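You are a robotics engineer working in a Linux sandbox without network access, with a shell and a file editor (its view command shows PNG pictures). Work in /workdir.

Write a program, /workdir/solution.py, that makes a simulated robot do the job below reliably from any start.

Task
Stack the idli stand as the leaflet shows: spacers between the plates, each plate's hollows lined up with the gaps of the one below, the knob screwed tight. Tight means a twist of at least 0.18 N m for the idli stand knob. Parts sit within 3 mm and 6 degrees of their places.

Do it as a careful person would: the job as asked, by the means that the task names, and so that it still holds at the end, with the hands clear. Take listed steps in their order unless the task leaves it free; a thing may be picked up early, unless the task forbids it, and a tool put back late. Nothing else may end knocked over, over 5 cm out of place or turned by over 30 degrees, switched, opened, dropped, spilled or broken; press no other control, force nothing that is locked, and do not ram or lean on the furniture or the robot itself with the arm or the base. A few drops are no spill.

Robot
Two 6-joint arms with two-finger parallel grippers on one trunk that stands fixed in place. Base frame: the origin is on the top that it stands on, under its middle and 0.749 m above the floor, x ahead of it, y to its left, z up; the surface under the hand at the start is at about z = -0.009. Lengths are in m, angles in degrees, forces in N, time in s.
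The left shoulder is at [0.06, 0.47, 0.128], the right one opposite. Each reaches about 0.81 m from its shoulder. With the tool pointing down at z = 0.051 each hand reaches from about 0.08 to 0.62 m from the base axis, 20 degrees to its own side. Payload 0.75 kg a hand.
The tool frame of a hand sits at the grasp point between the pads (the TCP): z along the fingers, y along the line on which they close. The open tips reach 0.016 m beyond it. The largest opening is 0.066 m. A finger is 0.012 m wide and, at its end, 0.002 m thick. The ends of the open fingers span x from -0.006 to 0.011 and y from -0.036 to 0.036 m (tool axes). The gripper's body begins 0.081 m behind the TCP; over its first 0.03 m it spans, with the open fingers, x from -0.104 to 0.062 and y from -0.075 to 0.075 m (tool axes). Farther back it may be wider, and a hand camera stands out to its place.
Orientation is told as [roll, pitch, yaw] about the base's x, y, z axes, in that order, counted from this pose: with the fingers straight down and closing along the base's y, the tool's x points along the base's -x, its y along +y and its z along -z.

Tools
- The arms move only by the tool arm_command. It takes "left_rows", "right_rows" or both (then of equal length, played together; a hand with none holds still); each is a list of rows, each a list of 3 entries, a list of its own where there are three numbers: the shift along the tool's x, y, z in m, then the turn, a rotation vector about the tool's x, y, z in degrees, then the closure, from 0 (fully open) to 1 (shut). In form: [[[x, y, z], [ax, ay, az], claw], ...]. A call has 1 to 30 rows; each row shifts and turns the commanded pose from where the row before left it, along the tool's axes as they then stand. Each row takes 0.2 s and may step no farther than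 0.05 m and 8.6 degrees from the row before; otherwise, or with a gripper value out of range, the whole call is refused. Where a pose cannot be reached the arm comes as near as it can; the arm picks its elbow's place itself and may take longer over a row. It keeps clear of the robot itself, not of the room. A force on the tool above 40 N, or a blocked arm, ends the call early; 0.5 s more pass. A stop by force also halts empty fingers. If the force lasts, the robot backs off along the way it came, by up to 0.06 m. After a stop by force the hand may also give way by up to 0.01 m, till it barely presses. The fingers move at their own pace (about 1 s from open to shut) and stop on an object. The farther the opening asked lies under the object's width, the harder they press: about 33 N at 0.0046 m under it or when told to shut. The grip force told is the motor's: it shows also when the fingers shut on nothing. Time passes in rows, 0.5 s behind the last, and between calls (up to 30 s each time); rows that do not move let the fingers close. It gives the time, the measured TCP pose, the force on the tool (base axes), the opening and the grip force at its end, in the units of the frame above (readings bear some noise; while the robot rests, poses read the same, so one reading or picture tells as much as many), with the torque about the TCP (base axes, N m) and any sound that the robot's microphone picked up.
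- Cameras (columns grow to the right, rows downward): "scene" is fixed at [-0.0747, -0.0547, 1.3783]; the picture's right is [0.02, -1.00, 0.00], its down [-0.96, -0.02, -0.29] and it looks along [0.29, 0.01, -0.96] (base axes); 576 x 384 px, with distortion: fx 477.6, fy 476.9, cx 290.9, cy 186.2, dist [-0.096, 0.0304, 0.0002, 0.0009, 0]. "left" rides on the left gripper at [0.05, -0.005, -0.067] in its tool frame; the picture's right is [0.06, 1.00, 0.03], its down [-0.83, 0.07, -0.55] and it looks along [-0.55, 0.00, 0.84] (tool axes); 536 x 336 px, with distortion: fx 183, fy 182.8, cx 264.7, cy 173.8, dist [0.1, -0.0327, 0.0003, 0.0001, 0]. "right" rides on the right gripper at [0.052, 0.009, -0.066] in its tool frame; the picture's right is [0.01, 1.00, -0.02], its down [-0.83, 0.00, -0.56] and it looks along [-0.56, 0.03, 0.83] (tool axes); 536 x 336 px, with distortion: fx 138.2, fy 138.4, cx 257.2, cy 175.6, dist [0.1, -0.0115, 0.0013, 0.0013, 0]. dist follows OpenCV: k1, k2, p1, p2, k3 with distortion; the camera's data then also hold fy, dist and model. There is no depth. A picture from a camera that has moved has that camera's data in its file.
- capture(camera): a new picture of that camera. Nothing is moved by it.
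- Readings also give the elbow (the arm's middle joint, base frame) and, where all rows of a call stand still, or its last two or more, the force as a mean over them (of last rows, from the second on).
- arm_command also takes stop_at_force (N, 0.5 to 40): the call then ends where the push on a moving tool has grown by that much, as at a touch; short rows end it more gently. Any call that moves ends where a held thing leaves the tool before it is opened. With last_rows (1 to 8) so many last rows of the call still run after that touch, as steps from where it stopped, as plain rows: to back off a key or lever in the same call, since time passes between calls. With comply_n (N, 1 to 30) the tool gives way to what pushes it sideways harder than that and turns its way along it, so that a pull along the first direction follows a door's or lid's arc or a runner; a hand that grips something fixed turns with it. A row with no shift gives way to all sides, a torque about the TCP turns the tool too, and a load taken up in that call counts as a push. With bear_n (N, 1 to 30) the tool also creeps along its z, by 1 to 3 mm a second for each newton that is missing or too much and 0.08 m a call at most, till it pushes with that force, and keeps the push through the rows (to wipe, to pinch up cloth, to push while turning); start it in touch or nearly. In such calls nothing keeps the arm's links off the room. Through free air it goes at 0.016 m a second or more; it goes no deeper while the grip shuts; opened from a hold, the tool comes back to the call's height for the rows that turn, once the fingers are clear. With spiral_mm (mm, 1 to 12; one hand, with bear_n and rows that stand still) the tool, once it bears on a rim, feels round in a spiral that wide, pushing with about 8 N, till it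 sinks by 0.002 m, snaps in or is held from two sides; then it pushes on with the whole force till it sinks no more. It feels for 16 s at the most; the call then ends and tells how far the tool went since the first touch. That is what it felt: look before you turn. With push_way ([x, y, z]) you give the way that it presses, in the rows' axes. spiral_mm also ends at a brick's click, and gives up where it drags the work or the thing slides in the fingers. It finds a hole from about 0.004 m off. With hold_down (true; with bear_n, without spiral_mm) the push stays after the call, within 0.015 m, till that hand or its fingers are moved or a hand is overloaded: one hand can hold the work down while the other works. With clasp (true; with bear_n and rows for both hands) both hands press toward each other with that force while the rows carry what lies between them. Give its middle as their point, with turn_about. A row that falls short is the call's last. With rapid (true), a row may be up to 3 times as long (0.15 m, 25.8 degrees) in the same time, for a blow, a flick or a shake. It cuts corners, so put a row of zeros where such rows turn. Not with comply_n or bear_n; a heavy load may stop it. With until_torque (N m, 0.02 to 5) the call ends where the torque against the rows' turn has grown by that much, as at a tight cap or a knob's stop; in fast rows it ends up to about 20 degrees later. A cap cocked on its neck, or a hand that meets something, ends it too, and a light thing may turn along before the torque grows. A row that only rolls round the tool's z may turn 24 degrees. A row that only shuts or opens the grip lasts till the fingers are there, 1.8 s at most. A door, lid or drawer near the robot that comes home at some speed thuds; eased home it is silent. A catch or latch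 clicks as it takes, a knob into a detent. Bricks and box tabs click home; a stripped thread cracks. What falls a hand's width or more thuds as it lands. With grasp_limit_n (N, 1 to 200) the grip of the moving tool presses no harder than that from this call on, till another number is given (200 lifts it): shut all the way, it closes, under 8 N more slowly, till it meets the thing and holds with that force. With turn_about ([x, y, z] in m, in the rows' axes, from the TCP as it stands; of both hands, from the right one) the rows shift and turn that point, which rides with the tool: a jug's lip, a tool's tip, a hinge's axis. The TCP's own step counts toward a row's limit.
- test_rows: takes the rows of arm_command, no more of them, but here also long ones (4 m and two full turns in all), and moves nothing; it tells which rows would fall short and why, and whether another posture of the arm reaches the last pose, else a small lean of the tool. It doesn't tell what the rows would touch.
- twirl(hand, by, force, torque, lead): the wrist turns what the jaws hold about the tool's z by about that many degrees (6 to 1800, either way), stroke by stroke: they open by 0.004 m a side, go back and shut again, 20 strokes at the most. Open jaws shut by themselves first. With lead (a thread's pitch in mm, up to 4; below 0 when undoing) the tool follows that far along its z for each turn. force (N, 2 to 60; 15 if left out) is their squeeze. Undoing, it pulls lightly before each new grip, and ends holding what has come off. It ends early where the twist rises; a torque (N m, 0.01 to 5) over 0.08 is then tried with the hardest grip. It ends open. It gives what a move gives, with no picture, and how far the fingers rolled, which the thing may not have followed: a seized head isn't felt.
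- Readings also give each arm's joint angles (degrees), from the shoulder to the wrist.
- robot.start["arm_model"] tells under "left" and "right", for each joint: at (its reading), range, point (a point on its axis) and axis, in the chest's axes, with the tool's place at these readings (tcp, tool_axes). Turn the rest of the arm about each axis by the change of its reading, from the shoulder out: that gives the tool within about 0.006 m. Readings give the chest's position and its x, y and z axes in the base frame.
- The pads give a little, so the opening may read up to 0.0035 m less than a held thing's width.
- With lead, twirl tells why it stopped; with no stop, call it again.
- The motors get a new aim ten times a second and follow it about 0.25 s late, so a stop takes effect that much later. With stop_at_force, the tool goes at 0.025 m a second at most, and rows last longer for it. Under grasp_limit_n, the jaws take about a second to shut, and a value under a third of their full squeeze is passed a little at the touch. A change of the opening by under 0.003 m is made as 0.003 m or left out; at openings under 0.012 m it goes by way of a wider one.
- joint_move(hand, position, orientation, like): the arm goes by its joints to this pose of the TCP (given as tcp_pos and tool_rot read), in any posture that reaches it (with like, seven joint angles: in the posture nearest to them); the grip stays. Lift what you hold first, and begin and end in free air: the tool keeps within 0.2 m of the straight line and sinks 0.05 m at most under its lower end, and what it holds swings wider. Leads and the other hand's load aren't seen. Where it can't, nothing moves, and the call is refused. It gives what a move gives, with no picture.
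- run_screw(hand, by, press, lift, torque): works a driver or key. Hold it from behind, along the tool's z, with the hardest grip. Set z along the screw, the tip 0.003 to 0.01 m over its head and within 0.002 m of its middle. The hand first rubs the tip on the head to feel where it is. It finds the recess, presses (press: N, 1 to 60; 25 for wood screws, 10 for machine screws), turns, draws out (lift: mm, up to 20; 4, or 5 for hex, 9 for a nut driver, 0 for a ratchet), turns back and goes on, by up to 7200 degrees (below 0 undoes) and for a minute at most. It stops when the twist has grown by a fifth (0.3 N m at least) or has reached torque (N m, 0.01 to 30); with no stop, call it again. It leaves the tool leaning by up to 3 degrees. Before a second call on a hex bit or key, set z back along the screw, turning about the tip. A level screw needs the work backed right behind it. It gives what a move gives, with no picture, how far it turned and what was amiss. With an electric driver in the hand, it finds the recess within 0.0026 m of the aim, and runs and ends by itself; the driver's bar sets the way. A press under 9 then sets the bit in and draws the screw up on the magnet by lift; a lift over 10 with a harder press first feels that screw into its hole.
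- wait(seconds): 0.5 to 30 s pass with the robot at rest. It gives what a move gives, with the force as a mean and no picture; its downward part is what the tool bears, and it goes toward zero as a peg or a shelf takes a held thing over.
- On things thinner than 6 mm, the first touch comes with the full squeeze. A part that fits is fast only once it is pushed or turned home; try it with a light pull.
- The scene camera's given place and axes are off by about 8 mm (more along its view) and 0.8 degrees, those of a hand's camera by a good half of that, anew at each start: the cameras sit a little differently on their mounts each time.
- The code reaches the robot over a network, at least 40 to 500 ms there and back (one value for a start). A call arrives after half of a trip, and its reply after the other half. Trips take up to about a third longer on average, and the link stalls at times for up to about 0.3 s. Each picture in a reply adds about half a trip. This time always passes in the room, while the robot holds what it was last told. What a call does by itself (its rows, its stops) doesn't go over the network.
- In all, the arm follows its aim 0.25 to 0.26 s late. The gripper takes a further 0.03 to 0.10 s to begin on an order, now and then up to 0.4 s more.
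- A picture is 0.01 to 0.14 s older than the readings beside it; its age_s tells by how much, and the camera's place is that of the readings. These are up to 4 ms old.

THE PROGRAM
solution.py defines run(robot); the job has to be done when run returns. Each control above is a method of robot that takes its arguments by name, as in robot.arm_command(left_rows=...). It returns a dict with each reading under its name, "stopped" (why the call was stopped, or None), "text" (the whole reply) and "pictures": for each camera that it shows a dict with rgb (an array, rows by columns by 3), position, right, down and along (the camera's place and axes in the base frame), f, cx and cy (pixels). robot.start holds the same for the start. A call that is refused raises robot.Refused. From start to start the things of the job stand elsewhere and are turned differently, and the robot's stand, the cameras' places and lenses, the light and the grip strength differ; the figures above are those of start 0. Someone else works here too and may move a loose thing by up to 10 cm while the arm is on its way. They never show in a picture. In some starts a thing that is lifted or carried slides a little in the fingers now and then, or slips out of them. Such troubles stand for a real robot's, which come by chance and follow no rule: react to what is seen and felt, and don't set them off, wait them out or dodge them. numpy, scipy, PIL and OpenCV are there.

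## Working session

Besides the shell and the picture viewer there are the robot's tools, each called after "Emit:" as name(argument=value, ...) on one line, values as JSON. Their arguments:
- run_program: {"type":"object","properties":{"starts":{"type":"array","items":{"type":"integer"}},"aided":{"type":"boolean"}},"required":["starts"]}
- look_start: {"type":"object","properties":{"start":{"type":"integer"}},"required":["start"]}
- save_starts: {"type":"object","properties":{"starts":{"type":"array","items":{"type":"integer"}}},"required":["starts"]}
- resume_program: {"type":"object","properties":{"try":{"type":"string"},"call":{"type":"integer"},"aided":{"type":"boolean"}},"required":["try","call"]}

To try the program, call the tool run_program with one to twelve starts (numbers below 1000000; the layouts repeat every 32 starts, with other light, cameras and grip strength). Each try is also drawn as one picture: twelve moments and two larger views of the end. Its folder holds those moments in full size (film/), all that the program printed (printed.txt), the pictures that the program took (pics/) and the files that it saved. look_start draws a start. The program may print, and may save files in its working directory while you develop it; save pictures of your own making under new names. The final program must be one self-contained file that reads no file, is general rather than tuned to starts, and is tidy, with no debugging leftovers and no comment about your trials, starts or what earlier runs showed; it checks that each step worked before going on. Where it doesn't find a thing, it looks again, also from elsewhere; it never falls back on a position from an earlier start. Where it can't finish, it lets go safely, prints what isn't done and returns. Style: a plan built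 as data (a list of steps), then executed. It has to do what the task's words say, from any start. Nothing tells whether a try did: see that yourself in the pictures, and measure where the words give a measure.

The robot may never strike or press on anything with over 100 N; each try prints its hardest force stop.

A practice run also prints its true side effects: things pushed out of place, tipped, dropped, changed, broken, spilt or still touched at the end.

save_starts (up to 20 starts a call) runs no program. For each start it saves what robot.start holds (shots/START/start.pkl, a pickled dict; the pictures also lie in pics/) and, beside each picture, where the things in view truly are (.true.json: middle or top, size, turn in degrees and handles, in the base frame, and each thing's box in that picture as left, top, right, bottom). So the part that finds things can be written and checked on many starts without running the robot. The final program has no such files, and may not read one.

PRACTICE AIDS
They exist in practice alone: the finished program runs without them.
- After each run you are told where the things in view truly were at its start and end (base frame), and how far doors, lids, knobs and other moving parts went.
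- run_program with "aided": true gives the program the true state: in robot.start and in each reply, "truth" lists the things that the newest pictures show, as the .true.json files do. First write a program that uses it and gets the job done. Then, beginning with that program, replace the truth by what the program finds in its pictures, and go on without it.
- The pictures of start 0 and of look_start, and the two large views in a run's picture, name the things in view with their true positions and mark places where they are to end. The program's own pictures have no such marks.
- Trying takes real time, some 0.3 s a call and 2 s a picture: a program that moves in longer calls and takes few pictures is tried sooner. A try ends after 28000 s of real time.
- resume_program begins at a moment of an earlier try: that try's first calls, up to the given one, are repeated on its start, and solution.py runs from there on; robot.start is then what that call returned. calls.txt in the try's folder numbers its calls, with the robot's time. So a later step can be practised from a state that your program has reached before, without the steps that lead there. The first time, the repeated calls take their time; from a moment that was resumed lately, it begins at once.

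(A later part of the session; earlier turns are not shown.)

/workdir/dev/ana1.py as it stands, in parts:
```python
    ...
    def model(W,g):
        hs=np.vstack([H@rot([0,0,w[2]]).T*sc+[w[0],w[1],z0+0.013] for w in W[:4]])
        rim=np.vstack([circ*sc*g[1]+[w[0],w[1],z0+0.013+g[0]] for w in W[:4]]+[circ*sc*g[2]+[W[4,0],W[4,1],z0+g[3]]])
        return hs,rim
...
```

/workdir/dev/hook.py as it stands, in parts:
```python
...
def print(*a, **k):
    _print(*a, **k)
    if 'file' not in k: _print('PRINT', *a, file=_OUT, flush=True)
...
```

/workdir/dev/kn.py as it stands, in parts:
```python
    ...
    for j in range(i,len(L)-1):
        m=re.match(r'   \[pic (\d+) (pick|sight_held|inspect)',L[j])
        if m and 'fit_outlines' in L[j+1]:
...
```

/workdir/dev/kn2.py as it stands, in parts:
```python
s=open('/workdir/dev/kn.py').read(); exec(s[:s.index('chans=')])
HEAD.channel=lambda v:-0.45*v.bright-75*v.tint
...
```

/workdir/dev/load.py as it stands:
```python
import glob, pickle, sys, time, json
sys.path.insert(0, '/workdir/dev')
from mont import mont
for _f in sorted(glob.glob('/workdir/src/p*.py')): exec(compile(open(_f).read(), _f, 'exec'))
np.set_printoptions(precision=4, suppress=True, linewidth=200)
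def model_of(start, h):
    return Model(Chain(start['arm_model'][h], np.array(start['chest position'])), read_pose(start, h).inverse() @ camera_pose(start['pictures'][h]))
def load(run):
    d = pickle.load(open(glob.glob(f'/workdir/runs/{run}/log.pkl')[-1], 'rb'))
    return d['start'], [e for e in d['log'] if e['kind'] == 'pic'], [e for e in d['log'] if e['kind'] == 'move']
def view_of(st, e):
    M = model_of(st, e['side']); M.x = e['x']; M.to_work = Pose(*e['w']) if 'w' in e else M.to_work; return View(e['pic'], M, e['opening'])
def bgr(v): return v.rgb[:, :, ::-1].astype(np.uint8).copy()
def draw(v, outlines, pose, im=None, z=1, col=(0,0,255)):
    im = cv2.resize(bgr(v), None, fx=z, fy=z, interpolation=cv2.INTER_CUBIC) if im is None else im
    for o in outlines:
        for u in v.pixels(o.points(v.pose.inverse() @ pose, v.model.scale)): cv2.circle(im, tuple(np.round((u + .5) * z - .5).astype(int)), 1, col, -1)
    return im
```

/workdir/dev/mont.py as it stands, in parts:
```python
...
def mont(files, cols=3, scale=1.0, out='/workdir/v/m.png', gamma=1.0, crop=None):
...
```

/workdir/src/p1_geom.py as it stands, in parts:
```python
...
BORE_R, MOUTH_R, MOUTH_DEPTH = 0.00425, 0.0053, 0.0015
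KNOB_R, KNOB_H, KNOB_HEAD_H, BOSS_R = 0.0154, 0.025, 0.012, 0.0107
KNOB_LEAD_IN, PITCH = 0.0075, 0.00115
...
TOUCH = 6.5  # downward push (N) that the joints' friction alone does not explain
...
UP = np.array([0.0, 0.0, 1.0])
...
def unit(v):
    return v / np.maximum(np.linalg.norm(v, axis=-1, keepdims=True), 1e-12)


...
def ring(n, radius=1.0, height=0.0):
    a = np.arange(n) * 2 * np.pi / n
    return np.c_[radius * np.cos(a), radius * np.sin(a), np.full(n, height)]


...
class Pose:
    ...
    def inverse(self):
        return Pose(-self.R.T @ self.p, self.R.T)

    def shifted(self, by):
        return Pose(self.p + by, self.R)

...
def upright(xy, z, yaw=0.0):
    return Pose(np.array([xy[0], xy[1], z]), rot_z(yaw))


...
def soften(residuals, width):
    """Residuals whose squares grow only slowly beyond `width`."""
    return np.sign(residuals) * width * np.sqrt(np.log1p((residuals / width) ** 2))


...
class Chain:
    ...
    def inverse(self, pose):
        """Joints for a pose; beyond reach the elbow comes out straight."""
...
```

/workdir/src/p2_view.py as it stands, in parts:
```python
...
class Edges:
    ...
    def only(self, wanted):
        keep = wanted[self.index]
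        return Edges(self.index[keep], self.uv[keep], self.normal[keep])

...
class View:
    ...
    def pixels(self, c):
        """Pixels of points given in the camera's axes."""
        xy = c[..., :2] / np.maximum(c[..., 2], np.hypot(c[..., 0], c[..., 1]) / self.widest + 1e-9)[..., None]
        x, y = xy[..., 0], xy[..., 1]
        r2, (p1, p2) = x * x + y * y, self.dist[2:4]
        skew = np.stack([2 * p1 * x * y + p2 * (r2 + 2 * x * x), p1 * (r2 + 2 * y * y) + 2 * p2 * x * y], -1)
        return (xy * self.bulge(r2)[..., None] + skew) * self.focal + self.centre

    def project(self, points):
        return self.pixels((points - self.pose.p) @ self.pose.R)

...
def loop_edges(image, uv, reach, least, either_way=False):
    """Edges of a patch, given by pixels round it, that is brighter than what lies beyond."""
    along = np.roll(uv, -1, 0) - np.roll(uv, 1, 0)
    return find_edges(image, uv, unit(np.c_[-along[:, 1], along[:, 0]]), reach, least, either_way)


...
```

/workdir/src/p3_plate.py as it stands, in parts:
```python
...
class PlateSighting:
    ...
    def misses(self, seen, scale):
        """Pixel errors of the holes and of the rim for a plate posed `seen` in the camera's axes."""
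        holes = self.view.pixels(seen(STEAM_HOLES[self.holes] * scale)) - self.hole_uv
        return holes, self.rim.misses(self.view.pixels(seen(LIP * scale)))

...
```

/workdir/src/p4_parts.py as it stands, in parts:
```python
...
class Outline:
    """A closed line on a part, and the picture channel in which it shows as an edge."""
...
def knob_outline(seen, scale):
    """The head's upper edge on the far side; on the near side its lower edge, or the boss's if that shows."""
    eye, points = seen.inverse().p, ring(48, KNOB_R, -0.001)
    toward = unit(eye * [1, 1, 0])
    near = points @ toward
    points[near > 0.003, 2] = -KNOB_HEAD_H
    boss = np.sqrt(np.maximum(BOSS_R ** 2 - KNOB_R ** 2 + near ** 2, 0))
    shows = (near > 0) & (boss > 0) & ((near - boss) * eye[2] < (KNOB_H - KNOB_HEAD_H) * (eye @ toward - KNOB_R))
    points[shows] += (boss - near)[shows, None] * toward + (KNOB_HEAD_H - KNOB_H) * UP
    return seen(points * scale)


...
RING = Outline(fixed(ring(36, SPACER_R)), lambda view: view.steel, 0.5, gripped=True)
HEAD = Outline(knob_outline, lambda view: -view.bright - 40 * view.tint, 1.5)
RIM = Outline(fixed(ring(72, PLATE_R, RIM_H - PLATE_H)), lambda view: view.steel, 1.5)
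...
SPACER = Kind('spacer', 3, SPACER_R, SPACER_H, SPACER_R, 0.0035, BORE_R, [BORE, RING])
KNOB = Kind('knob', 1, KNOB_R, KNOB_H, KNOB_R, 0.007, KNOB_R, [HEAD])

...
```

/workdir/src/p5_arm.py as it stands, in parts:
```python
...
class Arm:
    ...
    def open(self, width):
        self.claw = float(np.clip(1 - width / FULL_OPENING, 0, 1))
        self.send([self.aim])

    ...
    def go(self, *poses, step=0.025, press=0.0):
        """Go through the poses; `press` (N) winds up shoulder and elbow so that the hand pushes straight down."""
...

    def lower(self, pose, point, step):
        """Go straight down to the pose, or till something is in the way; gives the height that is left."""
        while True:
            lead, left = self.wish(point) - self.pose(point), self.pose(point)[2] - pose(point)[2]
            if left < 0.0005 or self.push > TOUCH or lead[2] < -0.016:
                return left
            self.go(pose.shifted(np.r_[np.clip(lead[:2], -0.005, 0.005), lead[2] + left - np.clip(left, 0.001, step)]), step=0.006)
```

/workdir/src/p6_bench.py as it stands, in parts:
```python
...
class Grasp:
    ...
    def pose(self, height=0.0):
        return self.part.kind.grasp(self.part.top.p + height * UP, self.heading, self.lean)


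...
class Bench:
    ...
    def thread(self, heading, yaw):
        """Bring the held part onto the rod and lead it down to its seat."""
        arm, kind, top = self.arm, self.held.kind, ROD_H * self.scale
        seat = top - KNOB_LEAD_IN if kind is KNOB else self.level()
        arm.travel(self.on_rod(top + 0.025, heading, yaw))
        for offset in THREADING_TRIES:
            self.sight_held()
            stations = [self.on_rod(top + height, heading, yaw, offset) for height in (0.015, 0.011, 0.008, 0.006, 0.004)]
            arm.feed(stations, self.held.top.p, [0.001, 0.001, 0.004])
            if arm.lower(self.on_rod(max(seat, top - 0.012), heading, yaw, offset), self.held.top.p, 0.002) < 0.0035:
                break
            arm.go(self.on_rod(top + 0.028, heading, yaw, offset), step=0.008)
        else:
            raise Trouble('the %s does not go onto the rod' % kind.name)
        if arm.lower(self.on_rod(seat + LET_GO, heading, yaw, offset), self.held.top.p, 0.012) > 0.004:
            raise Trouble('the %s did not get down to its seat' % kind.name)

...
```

View /workdir/v/m.png

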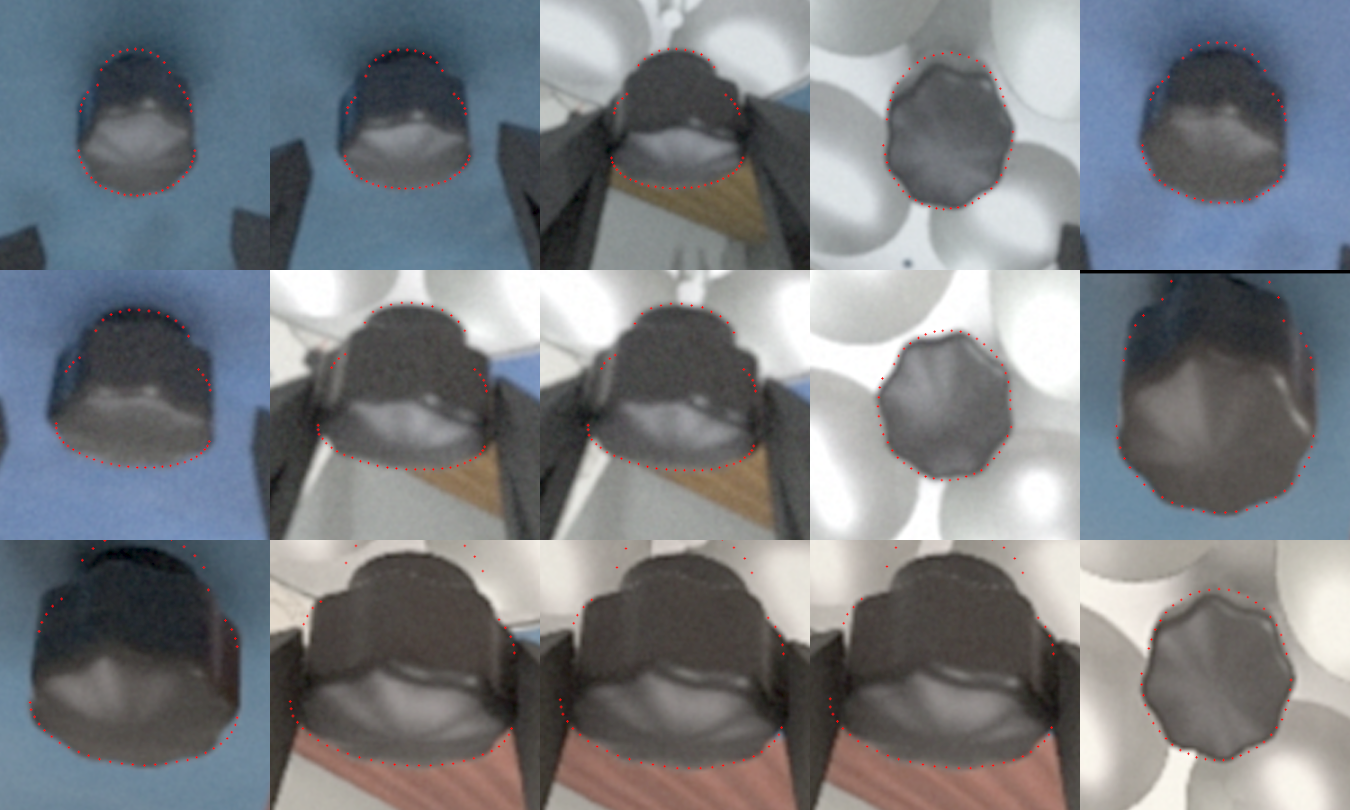

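```bash
cd /workdir && cat > dev/kn3.py <<'E'
s=open('/workdir/dev/kn.py').read(); exec(s[:s.index('chans=')])
chan=lambda v:-0.45*v.bright-75*v.tint
def outl(seen, scale, S):
    R,drop,hh,br=S
    eye, points = seen.inverse().p, ring(48, R, -drop)
    toward = unit(eye * [1, 1, 0])
    near = points @ toward
    points[near > 0.003, 2] = -hh
    boss = np.sqrt(np.maximum(br ** 2 - R ** 2 + near ** 2, 0))
    shows = (near > 0) & (boss > 0.002) & ((near - boss) * eye[2] < (KNOB_H - hh) * (eye @ toward - R))
    points[shows] += (boss - near)[shows, None] * toward + (hh - KNOB_H) * UP
    return seen(points * scale)
S=np.array([0.0148,0.001,0.013,0.009])
X=[np.zeros(3) for c in cases]
for it,reach in enumerate((8,6,5,4,3,3)):
    F=[]
    for (d,by,k,v,g),x in zip(cases,X):
        P=outl(v.pose.inverse()@upright(g+x,g[2]+x[2]),v.model.scale,S)
        F.append(loop_edges(chan(v),v.pixels(P),reach,4).only(v.shows(v.pose(P))))
    def mis(c,f,x,S):
        d,by,k,v,g=c
        z=KNOB_H*v.model.scale if by=='pick' else g[2]
        return np.r_[soften(f.misses(v.pixels(outl(v.pose.inverse()@upright(g+x,g[2]+x[2]),v.model.scale,S))),reach/4)/1.5,(g[2]+x[2]-z)/0.001,x[:2]/0.004]
    def res(z): return np.concatenate([mis(c,f,z[4+3*i:7+3*i]/1000,z[:4]/1000) for i,(c,f) in enumerate(zip(cases,F))])
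    from scipy.sparse import lil_matrix
    n=[len(mis(c,f,x,S)) for c,f,x in zip(cases,F,X)]; J=lil_matrix((sum(n),4+3*len(n))); J[:,:4]=1
    for i,(a,b) in enumerate(zip(np.cumsum([0]+n),np.cumsum(n))): J[a:b,4+3*i:7+3*i]=1
    r=least_squares(res,np.r_[S,np.ravel(X)]*1000,jac_sparsity=J,max_nfev=15); S=r.x[:4]/1000; X=list(r.x[4:].reshape(-1,3)/1000)
    print(r.x[:4],r.cost,sum(n))
ims=[]
for (d,by,k,v,g),x in zip(cases,X):
    if d[-2:] not in ('69','70','66'): continue
    p=upright(g+x,g[2]+x[2]); im=draw(v,[Outline(lambda a,b:outl(a,b,S),None,1)],p,z=3); c=(v.project(p.p-0.008*UP)*3).astype(int)
    im=cv2.copyMakeBorder(im,150,150,150,150,cv2.BORDER_CONSTANT); ims.append(im[c[1]:c[1]+300,c[0]:c[0]+300])
mont(ims[:15],5,0.7,gamma=0.6)
for b in ('pick','sight_held','inspect'): A=np.array([x for c,x in zip(cases,X) if c[1]==b])*1000; print(b,A.mean(0),A.std(0))
print([t for t in json.load(open(glob.glob('/workdir/shots/3/*/*scene.true.json')[0])) if 'knob' in str(t)][:1])
E
python dev/kn3.py
```

```text
[15.0185  2.3611 16.4282 10.2389] 469.5817968630168 1820
[15.1246  2.431  16.7192 10.4209] 307.24846021216536 1835
[15.0919  2.3479 16.774  10.3565] 244.56465699286926 1820
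[15.0546  2.2536 16.7721 10.2668] 203.3316855576457 1819
[15.0182  2.2005 16.9101 10.2371] 154.69628716988225 1798
[15.0035  2.1926 16.8625 10.2364] 151.15622151737537 1793
pick [0.0727 0.2784 0.1584] [1.1251 1.2929 1.2524]
sight_held [0.0773 0.2215 1.1676] [1.1573 1.5307 0.68  ]
inspect [-0.0625  0.2251  0.3129] [0.1553 0.4374 0.1514]
[]
```

View /workdir/v/m.png

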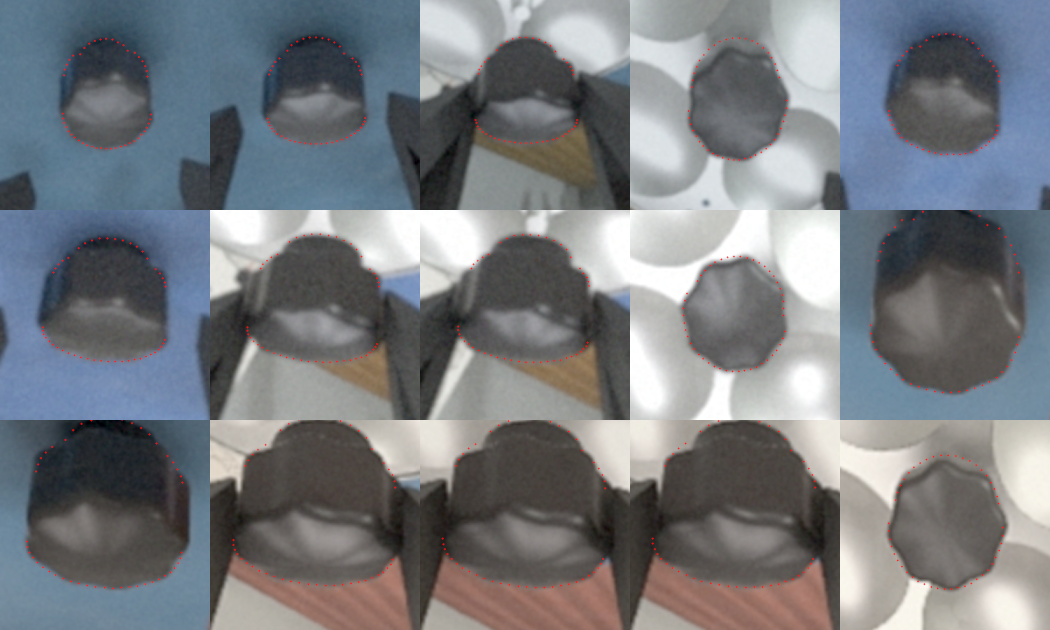

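```bash
cd /workdir && python - <<'E'
p='src/p1_geom.py'; s=open(p).read()
s=s.replace("KNOB_R, KNOB_H, KNOB_HEAD_H, BOSS_R = 0.0154, 0.025, 0.012, 0.0107","KNOB_R, KNOB_H, KNOB_DOME_H, KNOB_HEAD_H, BOSS_R = 0.015, 0.025, 0.0022, 0.0169, 0.0102")
open(p,'w').write(s)
p='src/p4_parts.py'; s=open(p).read()
s=s.replace("ring(48, KNOB_R, -0.001)","ring(48, KNOB_R, -KNOB_DOME_H)").replace("(boss > 0) &","(boss > 0.002) &")
s=s.replace("lambda view: -view.bright - 40 * view.tint, 1.5","lambda view: -0.45 * view.bright - 75 * view.tint, 1.5").replace("KNOB_R, 0.007, KNOB_R","KNOB_R, 0.008, KNOB_R")
open(p,'w').write(s)
E
cat > dev/seg.sh <<'E'
#!/bin/sh
# seg.sh RUN PATTERN BEFORE AFTER : the trace round the first match, compacted
grep -m1 -B$3 -A$4 "$2" /workdir/runs/$1/trace.txt | sed -e 's/  */ /g' -e 's/^ m \(.\) [a-z_]*\//\1 /' | cut -c1-${5:-170}
E
grep -B75 "does not go onto" runs/025_start66/trace.txt | grep -v "^      m" | sed 's/  */ /g' | grep -v "pic" | cut -c1-220| tail -14; sh dev/seg.sh 025_start66 "does not go onto" 80 0 | grep "^[lr] " | head -16; grep -B100 "does not go onto" runs/025_start66/trace.txt | grep "find_rod\|> pick"
```

```text
 < fit_outlines <[ 3.9 -3.2 222.4] y-32.1 t0.7> d[ 0.4 0.3 -0. ] [0.9 1. ]
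 < sight_held [ 0.6547 -0.1711 7.9554] TRUE pl[286 -15 49]5/0 sp[286 -14 68]-14/0 pl[287 -15 125]5/0 sp[286 -14 106]169/0 pl[285 -15 87]-129/0 sp[290 -19 222]83/0 fo[286 -15 98]-85/0
 < fit_outlines <[ 0.5 -0.2 215.2] y-31.7 t1.1> d[ 0. 0.1 -0. ] [0.8 1. ]
 < sight_held [ 0.5964 -0.1713 8.0291] TRUE pl[286 -15 49]5/0 sp[286 -14 68]-14/0 pl[287 -15 125]5/0 sp[286 -14 106]169/0 pl[285 -15 87]-129/0 sp[286 -16 215]83/1 fo[286 -15 98]-85/0
 < fit_outlines <[ 1.4 2.3 217.7] y-31.8 t1.0> d[-0. -0. 0.] [0.8 1. ]
 < sight_held [ 0.6314 -0.1571 7.9955] TRUE pl[286 -15 49]5/0 sp[286 -14 68]-14/0 pl[287 -15 125]5/0 sp[286 -14 106]169/0 pl[286 -15 87]-129/0 sp[287 -13 217]83/1 fo[286 -15 98]-85/0
 < fit_outlines <[ -0.5 -3.6 219.1] y-31.9 t0.5> d[ 0.1 0.1 -0.1] [0.9 1. ]
 < sight_held [ 0.5414 -0.2014 8.154 ] TRUE pl[285 -15 49]5/0 sp[286 -15 68]-14/0 pl[286 -16 125]5/0 sp[285 -16 106]169/0 pl[285 -16 87]-129/0 sp[285 -20 219]83/0 fo[286 -16 98]-85/0
 < fit_outlines <[ -1.3 1.7 221.3] y-31.7 t0.6> d[-0. -0. 0.] [0.8 1. ]
 < sight_held [ 0.5444 -0.1874 8.1192] TRUE pl[285 -15 49]5/0 sp[286 -15 68]-14/0 pl[286 -16 125]5/0 sp[285 -15 106]169/0 pl[285 -16 87]-129/0 sp[284 -14 221]83/1 fo[286 -15 98]-85/0
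! TROUBLE in thread the spacer does not go onto the rod
PRINT stack spacer 3: the spacer does not go onto the rod
r lower/go 409.1 [ -59.7 -101.6 22. ] lead [-3.1 -2.5 -5.6] F [1.0, 0.5, 2.6] M -0.01 op 0.0377 
r close_on/open 410.3 [ -59.9 -101.3 21.8] lead [-3. -2.9 -5.4] F [0.3, 1.1, 3.2] M -0.04 op 0.0211 
r pick/go 412.3 [ -61.4 -104. 60.6] lead [2.8 2.5 6.8] F [1.8, 1.0, -2.7] M 0.1 op 0.0211 
r travel/go 415.7 [ 1.6 -6.6 230.5] lead [-1.8 5.1 -3.7] F [1.4, -0.6, 2.8] M 0.04 op 0.0211 
r feed/go 417.0 [ -0.7 -0.3 217.1] lead [-1.7 3.7 -4. ] F [0.1, 0.8, 1.9] M 0.05 op 0.0211 
r feed/go 417.8 [ -1.1 -0.9 213. ] lead [-1.2 2.8 -4.1] F [0.7, 0.9, 3.1] M 0.07 op 0.0211 
r feed/go 418.6 [ -1.2 -0.6 209.9] lead [-0.6 1.6 -4. ] F [-0.5, 1.3, 2.5] M 0.01 op 0.0211 
r feed/go 419.4 [ -1.2 -0.6 207.5] lead [-0. 0.4 -3.6] F [-0.1, 0.3, 2.1] M 0.0 op 0.0211 
r feed/go 420.2 [ -1.9 -1.4 205. ] lead [ 1.2 0.1 -3. ] F [-0.3, 2.8, 3.1] M -0.05 op 0.0211 
r feed/go 420.9 [ -0.9 -1.8 204.9] lead [ 1.5 0.1 -2.5] F [-1.3, -0.9, 1.2] M -0.07 op 0.0211 
r lower/go 421.7 [ -0.5 -1.1 205. ] lead [ 1.4 -0.6 -4.5] F [0.2, 2.1, 2.1] M -0.04 op 0.0211 
r lower/go 422.5 [ -0.4 -1.6 202.9] lead [ 1.2 -0.8 -4.5] F [0.5, 1.6, 2.4] M -0.07 op 0.0211 
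r lower/go 423.3 [ 0.1 -1.4 201.5] lead [ 0.6 -1.2 -5. ] F [0.3, 2.5, 7.7] M -0.03 op 0.0211 
r thread/go 424.9 [ -1.6 -3.1 222.6] lead [1. 1.3 7.3] F [-1.6, -3.6, -4.4] M 0.06 op 0.0211 
r feed/go 426.0 [ 0. -1. 222.1] lead [2. 3.1 2. ] F [-2.7, -6.6, -2.9] M 0.02 op 0.0211 
r feed/go 427.0 [ 2.4 3.2 220.5] lead [ 0.5 0.7 -3. ] F [-1.0, -1.4, 2.2] M 0.06 op 0.0211 
  < find_rod [1.4 1.1] d[-0.4  0.2] 0.48
> pick (right spacer<[-58.1 -96.3  13.4] y0.0 t0.0> score 3.2 askew 32 lean 30 reach 0.39) t 397.8
```

```bash
cd /workdir && sh dev/seg.sh 025_start69 "did not get down" 30 6 130 | grep -v feed
```

```text
r close_on/open 261.7 [ 115.8 -149. 33.1] lead [-2. 2.6 -1.6] F [-3.3, -2.5, 2.6] M -0.04 op 0.0205 
 < close_on [-1.7844 -0. 0.3784] plate
r pick/go 263.5 [ 115. -148.5 66.9] lead [ 2.1 0.1 11.7] F [-0.7, -0.1, -6.3] M 0.02 op 0.0205 
> thread (1.085, 0.7965) t 263.5
r travel/go 267.2 [ 3.5 -4.8 236.4] lead [-3.3 0.5 -3.3] F [1.4, 0.7, 2.7] M 0.08 op 0.0205 
 [pic 51 sight_held call 219]
 < fit_outlines <[ 6.3 -0.3 227.3] y45.8 t1.3> d[ 0.3 0.4 -0.4] [0.9 0.6 0.7]
 < fit_outlines <[ 6. -0.6 227.6] y45.6 t0.8> d[-0. 0.1 -0.1] [0.8 0.5 0.5 0.8 0.9 0.9 0.8]
 < sight_held [0.3242 0.0663 9.9294] TRUE sp[290 -92 62]10/0 pl[293 -93 219]49/1 pl[290 -92 43]-175/0 fo[290 -92 91]-87/0
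r lower/go 272.4 [ 0.2 -4. 209. ] lead [-4.1 0.8 -0.5] F [1.3, 2.4, 3.1] M -0.03 op 0.0205 
r lower/go 273.1 [ -0.5 -4. 206.3] lead [-3.5 0.6 0.2] F [1.5, 3.5, 2.0] M -0.04 op 0.0205 
r lower/go 273.9 [ -0.3 -4. 204.9] lead [-3. 0.3 -0.4] F [1.9, 2.5, 2.0] M -0.05 op 0.0205 
r lower/go 274.6 [ -0.6 -4. 203. ] lead [-2.2 -0. -0.5] F [1.6, 3.6, 1.4] M -0.02 op 0.0205 
r lower/go 275.4 [ -0.3 -4.2 202.3] lead [-1.8 -0.2 -1.8] F [0.6, 1.9, 2.6] M -0.05 op 0.0205 
r lower/go 276.1 [ -0.3 -4.1 200.5] lead [-1.2 -0.5 -2. ] F [-0.7, 0.5, 2.4] M -0.03 op 0.0205 
r lower/go 276.9 [ -0. -4.6 198.3] lead [-1. -0.3 -1.8] F [-0.8, 2.3, 2.1] M -0.05 op 0.0205 
r lower/go 277.6 [ 0.7 -3.9 196.4] lead [-1.5 -0.7 -1.8] F [-0.1, 1.2, 1.8] M -0.03 op 0.0205 
r lower/go 278.8 [ 0.4 -4.4 183.8] lead [-1.7 -0.7 -1.3] F [0.2, 1.9, 2.6] M -0.04 op 0.0203 
r lower/go 279.9 [ 0.7 -4.4 173.4] lead [-2.2 -0.6 -2.9] F [-0.1, 0.9, 2.5] M -0.02 op 0.0202 
r lower/go 281.1 [ 1. -4.3 160.9] lead [-3. -0.7 -2.3] F [-0.1, 0.8, 2.7] M -0.09 op 0.0202 
r lower/go 282.2 [ 0.2 -4.9 150.3] lead [-3. -0.2 -3.7] F [-0.1, 1.1, 1.0] M -0.03 op 0.0202 
r lower/go 283.4 [ 0.3 -4.6 137. ] lead [-3.2 0.1 -2.5] F [-0.5, 0.2, 1.4] M -0.05 op 0.0202 
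r lower/go 284.5 [ 0.6 -4.8 125.8] lead [-3.6 0.6 -3.3] F [-0.7, 1.4, 2.2] M -0.03 op 0.0202 
r lower/go 285.7 [ 0.9 -4.4 113.3] lead [-4.2 0.6 -2.8] F [0.1, 1.0, 2.7] M -0.08 op 0.0202 
r lower/go 286.8 [ 1.3 -3.6 104.1] lead [-5.4 -0.2 -5.5] F [-1.7, -3.0, 10.0] M -0.03 op 0.0202 
! TROUBLE in thread the plate did not get down to its seat
PRINT stack plate 2: the plate did not get down to its seat
> make_safe () t 286.8
r rise/go 289.2 [ 1.6 -3.2 205.6] lead [-0.3 -0.3 15. ] F [-1.0, -0.4, -5.4] M 0.04 op 0.0202 
> put_down (right plate<[ 70.2 165. 23.8] y0.0 t0.0> score 0.5 askew -16 lean 30 reach 0.62) t 289.2
r travel/go 293.1 [ 73.2 160.5 77.6] lead [-6.4 1.3 0. ] F [0.7, 0.8, 1.1] M 0.04 op 0.0202 
r lower/go 294.0 [ 69.6 161.4 72.3] lead [-7.8 1.8 0.4] F [1.3, 1.6, 2.1] M 0.03 op 0.0202 
```

```bash
cd /workdir && sh dev/seg.sh 025_start69 "did not get down" 0 22 130 | tail -8;  for d in runs/02[245]_*; do grep -B1 "add/thread/go" $d/trace.txt | grep lower | sed -e 's/  */ /g' -e "s|^ m . [a-z/]* [0-9.]*|${d#runs/}|" | cut -c1-90; done; echo; grep -h "add/thread/lower" runs/02[245]_*/trace.txt | python -c "
import sys,re,numpy as np
R=[[float(x) for x in re.findall(r'-?\d+\.?\d*',l)] for l in sys.stdin]; R=np.array([r[:12] for r in R]); print(len(R), np.percentile(R[:,9],[1,10,50,90,95,98,99,100]))"
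```

```text
r release/open 301.0 [ 69.8 161.5 33.3] lead [-8. 1.9 -0.6] F [-0.1, -1.4, 2.4] M 0.09 op 0.0373 
r rise/go 304.6 [ 60.4 145. 243.5] lead [-1.1 -0.6 6.5] F [-4.4, -8.3, -4.1] M -0.05 op 0.0371 
r travel/go 310.0 [ -11.1 -380.3 267.4] lead [-2.4 0.5 2.6] F [0.9, 0.6, -2.0] M -0.11 op 0.0371 
 m r <genexpr>/attempt/make_safe/s 311.8 [ -10.9 -380.2 266.7] lead [0. 0. 0.] F [0.7, 0.5, 2.4] M 0.01 op 0.0371 
> add (plate, 2) t 311.8
> take_stock () t 311.8
r travel/go 314.0 [ 25.2 -371.1 245. ] lead [2.5 1.7 5. ] F [-4.9, 0.1, -3.7] M -0.1 op 0.0659 
 [pic 52 survey call 257]
022_start50 [ -2.7 -4.1 201.7] lead [-1.6 0.3 -1.3] F [2.6, 1.0, 8.3] M 0.04 op 0.0304 
024_start58 [ -2.1 -5. 204.2] lead [-0.3 -4.3 -8.7] F [1.5, 5.2, 7.2] M -0.07 op 0.0311 
025_start66 [ 0.1 -1.4 201.5] lead [ 0.6 -1.2 -5. ] F [0.3, 2.5, 7.7] M -0.03 op 0.0211 
025_start66 [ 0.6 1.5 203.4] lead [ 1.6 -4.9 -5.6] F [1.6, 4.4, 6.6] M -0.07 op 0.0211 
025_start66 [ -2. -4.4 201.4] lead [-2.6 -4.7 -8.5] F [3.6, 8.3, 7.3] M 0.01 op 0.0211 
025_start66 [ -1.2 -1.6 201.7] lead [-6.7 1.8 -5.4] F [2.2, 2.1, 7.5] M 0.03 op 0.0211 
025_start66 [ 2.5 -3.3 203.2] lead [-3.2 -2. -6.8] F [1.7, 4.2, 8.6] M 0.07 op 0.0211 
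025_start69 [ -3. -5.3 202.3] lead [-1. -4.3 2.9] F [2.6, 4.6, 7.2] M -0.05 op 0.031 
025_start70 [ -1. -2.5 199. ] lead [ 2.5 0.5 -3.4] F [-0.3, 2.5, 7.3] M -0.03 op 0.0296 
025_start70 [ 0.9 0.2 199.1] lead [-0.1 0.7 -4.8] F [1.2, 2.1, 7.0] M -0.01 op 0.0296 
025_start71 [ -1.3 -4.9 213.1] lead [-4.4 -0.4 -6.1] F [3.8, 3.9, 7.4] M 0.07 op 0.033 
025_start72 [ 1.5 -2. 217. ] lead [ 2.6 -2. 0.2] F [0.1, 4.6, 7.6] M -0.02 op 0.0208 
025_start72 [ 2.8 1.5 216.6] lead [-2.3 0.5 2.1] F [3.5, 3.9, 7.2] M 0.01 op 0.0208 
Traceback (most recent call last):
  File "<string>", line 3, in <module>
    R=[[float(x) for x in re.findall(r'-?\d+\.?\d*',l)] for l in sys.stdin]; R=np.array([r[:12] for r in R]); print(len(R), np.percentile(R[:,9],[1,10,50,90,95,98,99,100]))
                                                                                                                                          ~^^^^^
IndexError: too many indices for array: array is 1-dimensional, but 2 were indexed
```

```bash
cd /workdir && sh dev/seg.sh 025_start69 "did not get down" 0 15 130 | tail -5; grep -h "thread/lower" runs/02[245]_*/trace.txt | python -c "
import sys,re,numpy as np
R=[[float(x) for x in re.findall(r'-?\d+\.?\d*',l)] for l in sys.stdin]; R=np.array([r[:12] for r in R]); print(len(R), np.percentile(R[:,9],[1,10,50,90,95,98,99,100]))
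np.set_printoptions(suppress=True,linewidth=200);print(R[(R[:,9]>5.2)&(R[:,3]<185)][:,[0,3,6,7,8,9,11]])"; grep -A48 "> thread" runs/025_start69/trace.txt | grep "thread/lower" | awk '$4>340 && $4<440' | sed -e 's/  */ /g' | cut -c20-130 | tail -5
```

```text
r lower/go 297.8 [ 69.8 161.8 46.4] lead [-7.9 2.6 1.3] F [2.2, 2.7, 2.7] M -0.02 op 0.0202 
r lower/go 298.5 [ 69.6 162.1 42.1] lead [-7.7 2.3 0.6] F [0.2, 1.3, 1.9] M 0.04 op 0.0202 
r lower/go 299.3 [ 70.3 162.7 39.4] lead [-8.5 1.6 -1.8] F [1.4, 0.8, 2.8] M 0.06 op 0.0202 
r lower/go 300.0 [ 70.9 163.7 39.3] lead [-9.1 -0.3 -6.7] F [0.8, 2.2, 8.8] M 0.02 op 0.0202 
r release/open 301.0 [ 69.8 161.5 33.3] lead [-8. 1.9 -0.6] F [-0.1, -1.4, 2.4] M 0.09 op 0.0373 
1541 [ 0.14  1.4   2.3   3.3   3.7   5.7   6.56 10.  ]
[[286.8    104.1     -5.5     -1.7     -3.      10.       0.0202]]
o 429.7 [ -0.4 -5.2 150. ] lead [ 1.5 -1.1 1.7] F [0.2, 1.5, 3.3] M 0.06 op 0.0202 
o 430.9 [ -1.1 -5.4 139.6] lead [ 1.6 -0.7 0.2] F [1.2, 2.0, 2.3] M 0.05 op 0.0202 
o 432.0 [ -1. -5.6 126.6] lead [ 1.6 -0.2 1.1] F [1.1, 1.5, 4.2] M 0.07 op 0.0202 
o 433.2 [ -1.1 -5.6 114.8] lead [1.6 0.4 1. ] F [1.6, 1.8, 2.7] M 0.07 op 0.0202 
o 433.9 [ -1. -5.5 112.2] lead [1.5 0.8 1.7] F [2.2, 0.8, 2.6] M 0.03 op 0.0202 
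```

```bash
cd /workdir && python - <<'E'
p='src/p5_arm.py'; s=open(p).read()
s=s[:s.index("    def lower(")]+'''    def lower(self, pose, point, step, force=TOUCH):
        """Go straight down to the pose, or till the hand pushes with this force; gives the height that is left."""
        while True:
            lead, left = self.wish(point) - self.pose(point), self.pose(point)[2] - pose(point)[2]
            if left < 0.0005 or self.push > force or lead[2] < -0.02:
                return left
            aside = np.clip(lead, -0.005, 0.005) if self.push < 0.7 * TOUCH else self.wish(point) - pose(point)
            self.go(pose.shifted(np.r_[aside[:2], lead[2] + left - np.clip(left, 0.001, step)]), step=0.006)


'''
open(p,'w').write(s)
p='src/p6_bench.py'; s=open(p).read()
s=s.replace("self.held.top.p, 0.002) < 0.0035:","self.held.top.p, 0.002, 2 * TOUCH) < 0.0035:").replace("self.held.top.p, 0.012) > 0.004:","self.held.top.p, 0.012) > 0.009:")
open(p,'w').write(s)
E
grep -v "^      m" runs/025_start93/trace.txt | grep -A14 "PRINT stack spacer 1: stopped" | grep "pic\|list_parts" | sed 's/  */ /g'| cut -c1-330|tail -3; grep -B3 -m1 "spacer does not lie" runs/025_start93/trace.txt | grep pic\ ; grep -B3 -m1 "plate does not lie" runs/025_start55/trace.txt | grep pic\ 
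```

```text
 < list_parts (plate<[ 69.6 159.3 24.7] y-55.1 t0.0>, plate<[ 97.1 -138. 24.7] y54.8 t0.0>, plate<[ -35.9 -313.3 24.7] y81.5 t0.0>, knob<[ -62.2 -189.1 25.4] y0.0 t0.0>, spacer<[ -64.2 -125.1 13.4] y0.0 t0.0>, spacer<[-64.2 132.9 13.4] y0.0 t0.0>)
 [pic 63 survey call 193]
 [pic 64 survey call 195]
   [pic 75 pick call 221]
   [pic 111 pick call 452]
```

```bash
cd /workdir && python - <<'E'
exec(open('/workdir/dev/load.py').read())
ims=[]
for run,ks,n in (('025_start93',(75,68),'spacer'),('025_start55',(111,101),'plate')):
    st,P,M=load(run)
    for k in ks:
        ims.append(P[k]['pic']['rgb'][:,:,::-1].copy()); print(P[k]['by'],[{a:b for a,b in t.items() if a not in('box',)} for t in P[k]['truth'] if n in t['name'] and t.get('tilt',0)>3])
mont(ims,2,1.2)
E
```

```text
run/attempt/add/pick [{'name': 'steel spacer', 'centre': [0.269, -0.019, 0.015], 'size': [0.023, 0.023, 0.014], 'yaw': 86.0, 'tilt': 90, 'foot_top_z': [0.001, 0.029]}]
attempt/add/take_stock/survey [{'name': 'steel spacer', 'centre': [0.269, -0.019, 0.015], 'size': [0.023, 0.023, 0.014], 'yaw': 86.0, 'tilt': 90, 'foot_top_z': [0.001, 0.029]}]
run/attempt/add/pick [{'name': 'idli plate', 'centre': [0.359, -0.179, 0.045], 'size': [0.161, 0.161, 0.024], 'yaw': 115.0, 'tilt': 26, 'foot_top_z': [-0.002, 0.093]}, {'name': 'idli plate', 'centre': [0.329, -0.086, 0.049], 'size': [0.161, 0.161, 0.024], 'yaw': -95.0, 'tilt': 4, 'foot_top_z': [0.029, 0.069]}, {'name': 'idli plate', 'centre': [0.329, -0.086, 0.088], 'size': [0.161, 0.161, 0.024], 'yaw': -47.0, 'tilt': 4, 'foot_top_z': [0.068, 0.108]}]
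attempt/add/take_stock/survey [{'name': 'idli plate', 'centre': [0.359, -0.179, 0.045], 'size': [0.161, 0.161, 0.024], 'yaw': 115.0, 'tilt': 26, 'foot_top_z': [-0.002, 0.093]}, {'name': 'idli plate', 'centre': [0.329, -0.086, 0.049], 'size': [0.161, 0.161, 0.024], 'yaw': -95.0, 'tilt': 4, 'foot_top_z': [0.029, 0.069]}, {'name': 'idli plate', 'centre': [0.329, -0.086, 0.088], 'size': [0.161, 0.161, 0.024], 'yaw': -47.0, 'tilt': 4, 'foot_top_z': [0.068, 0.108]}]
```

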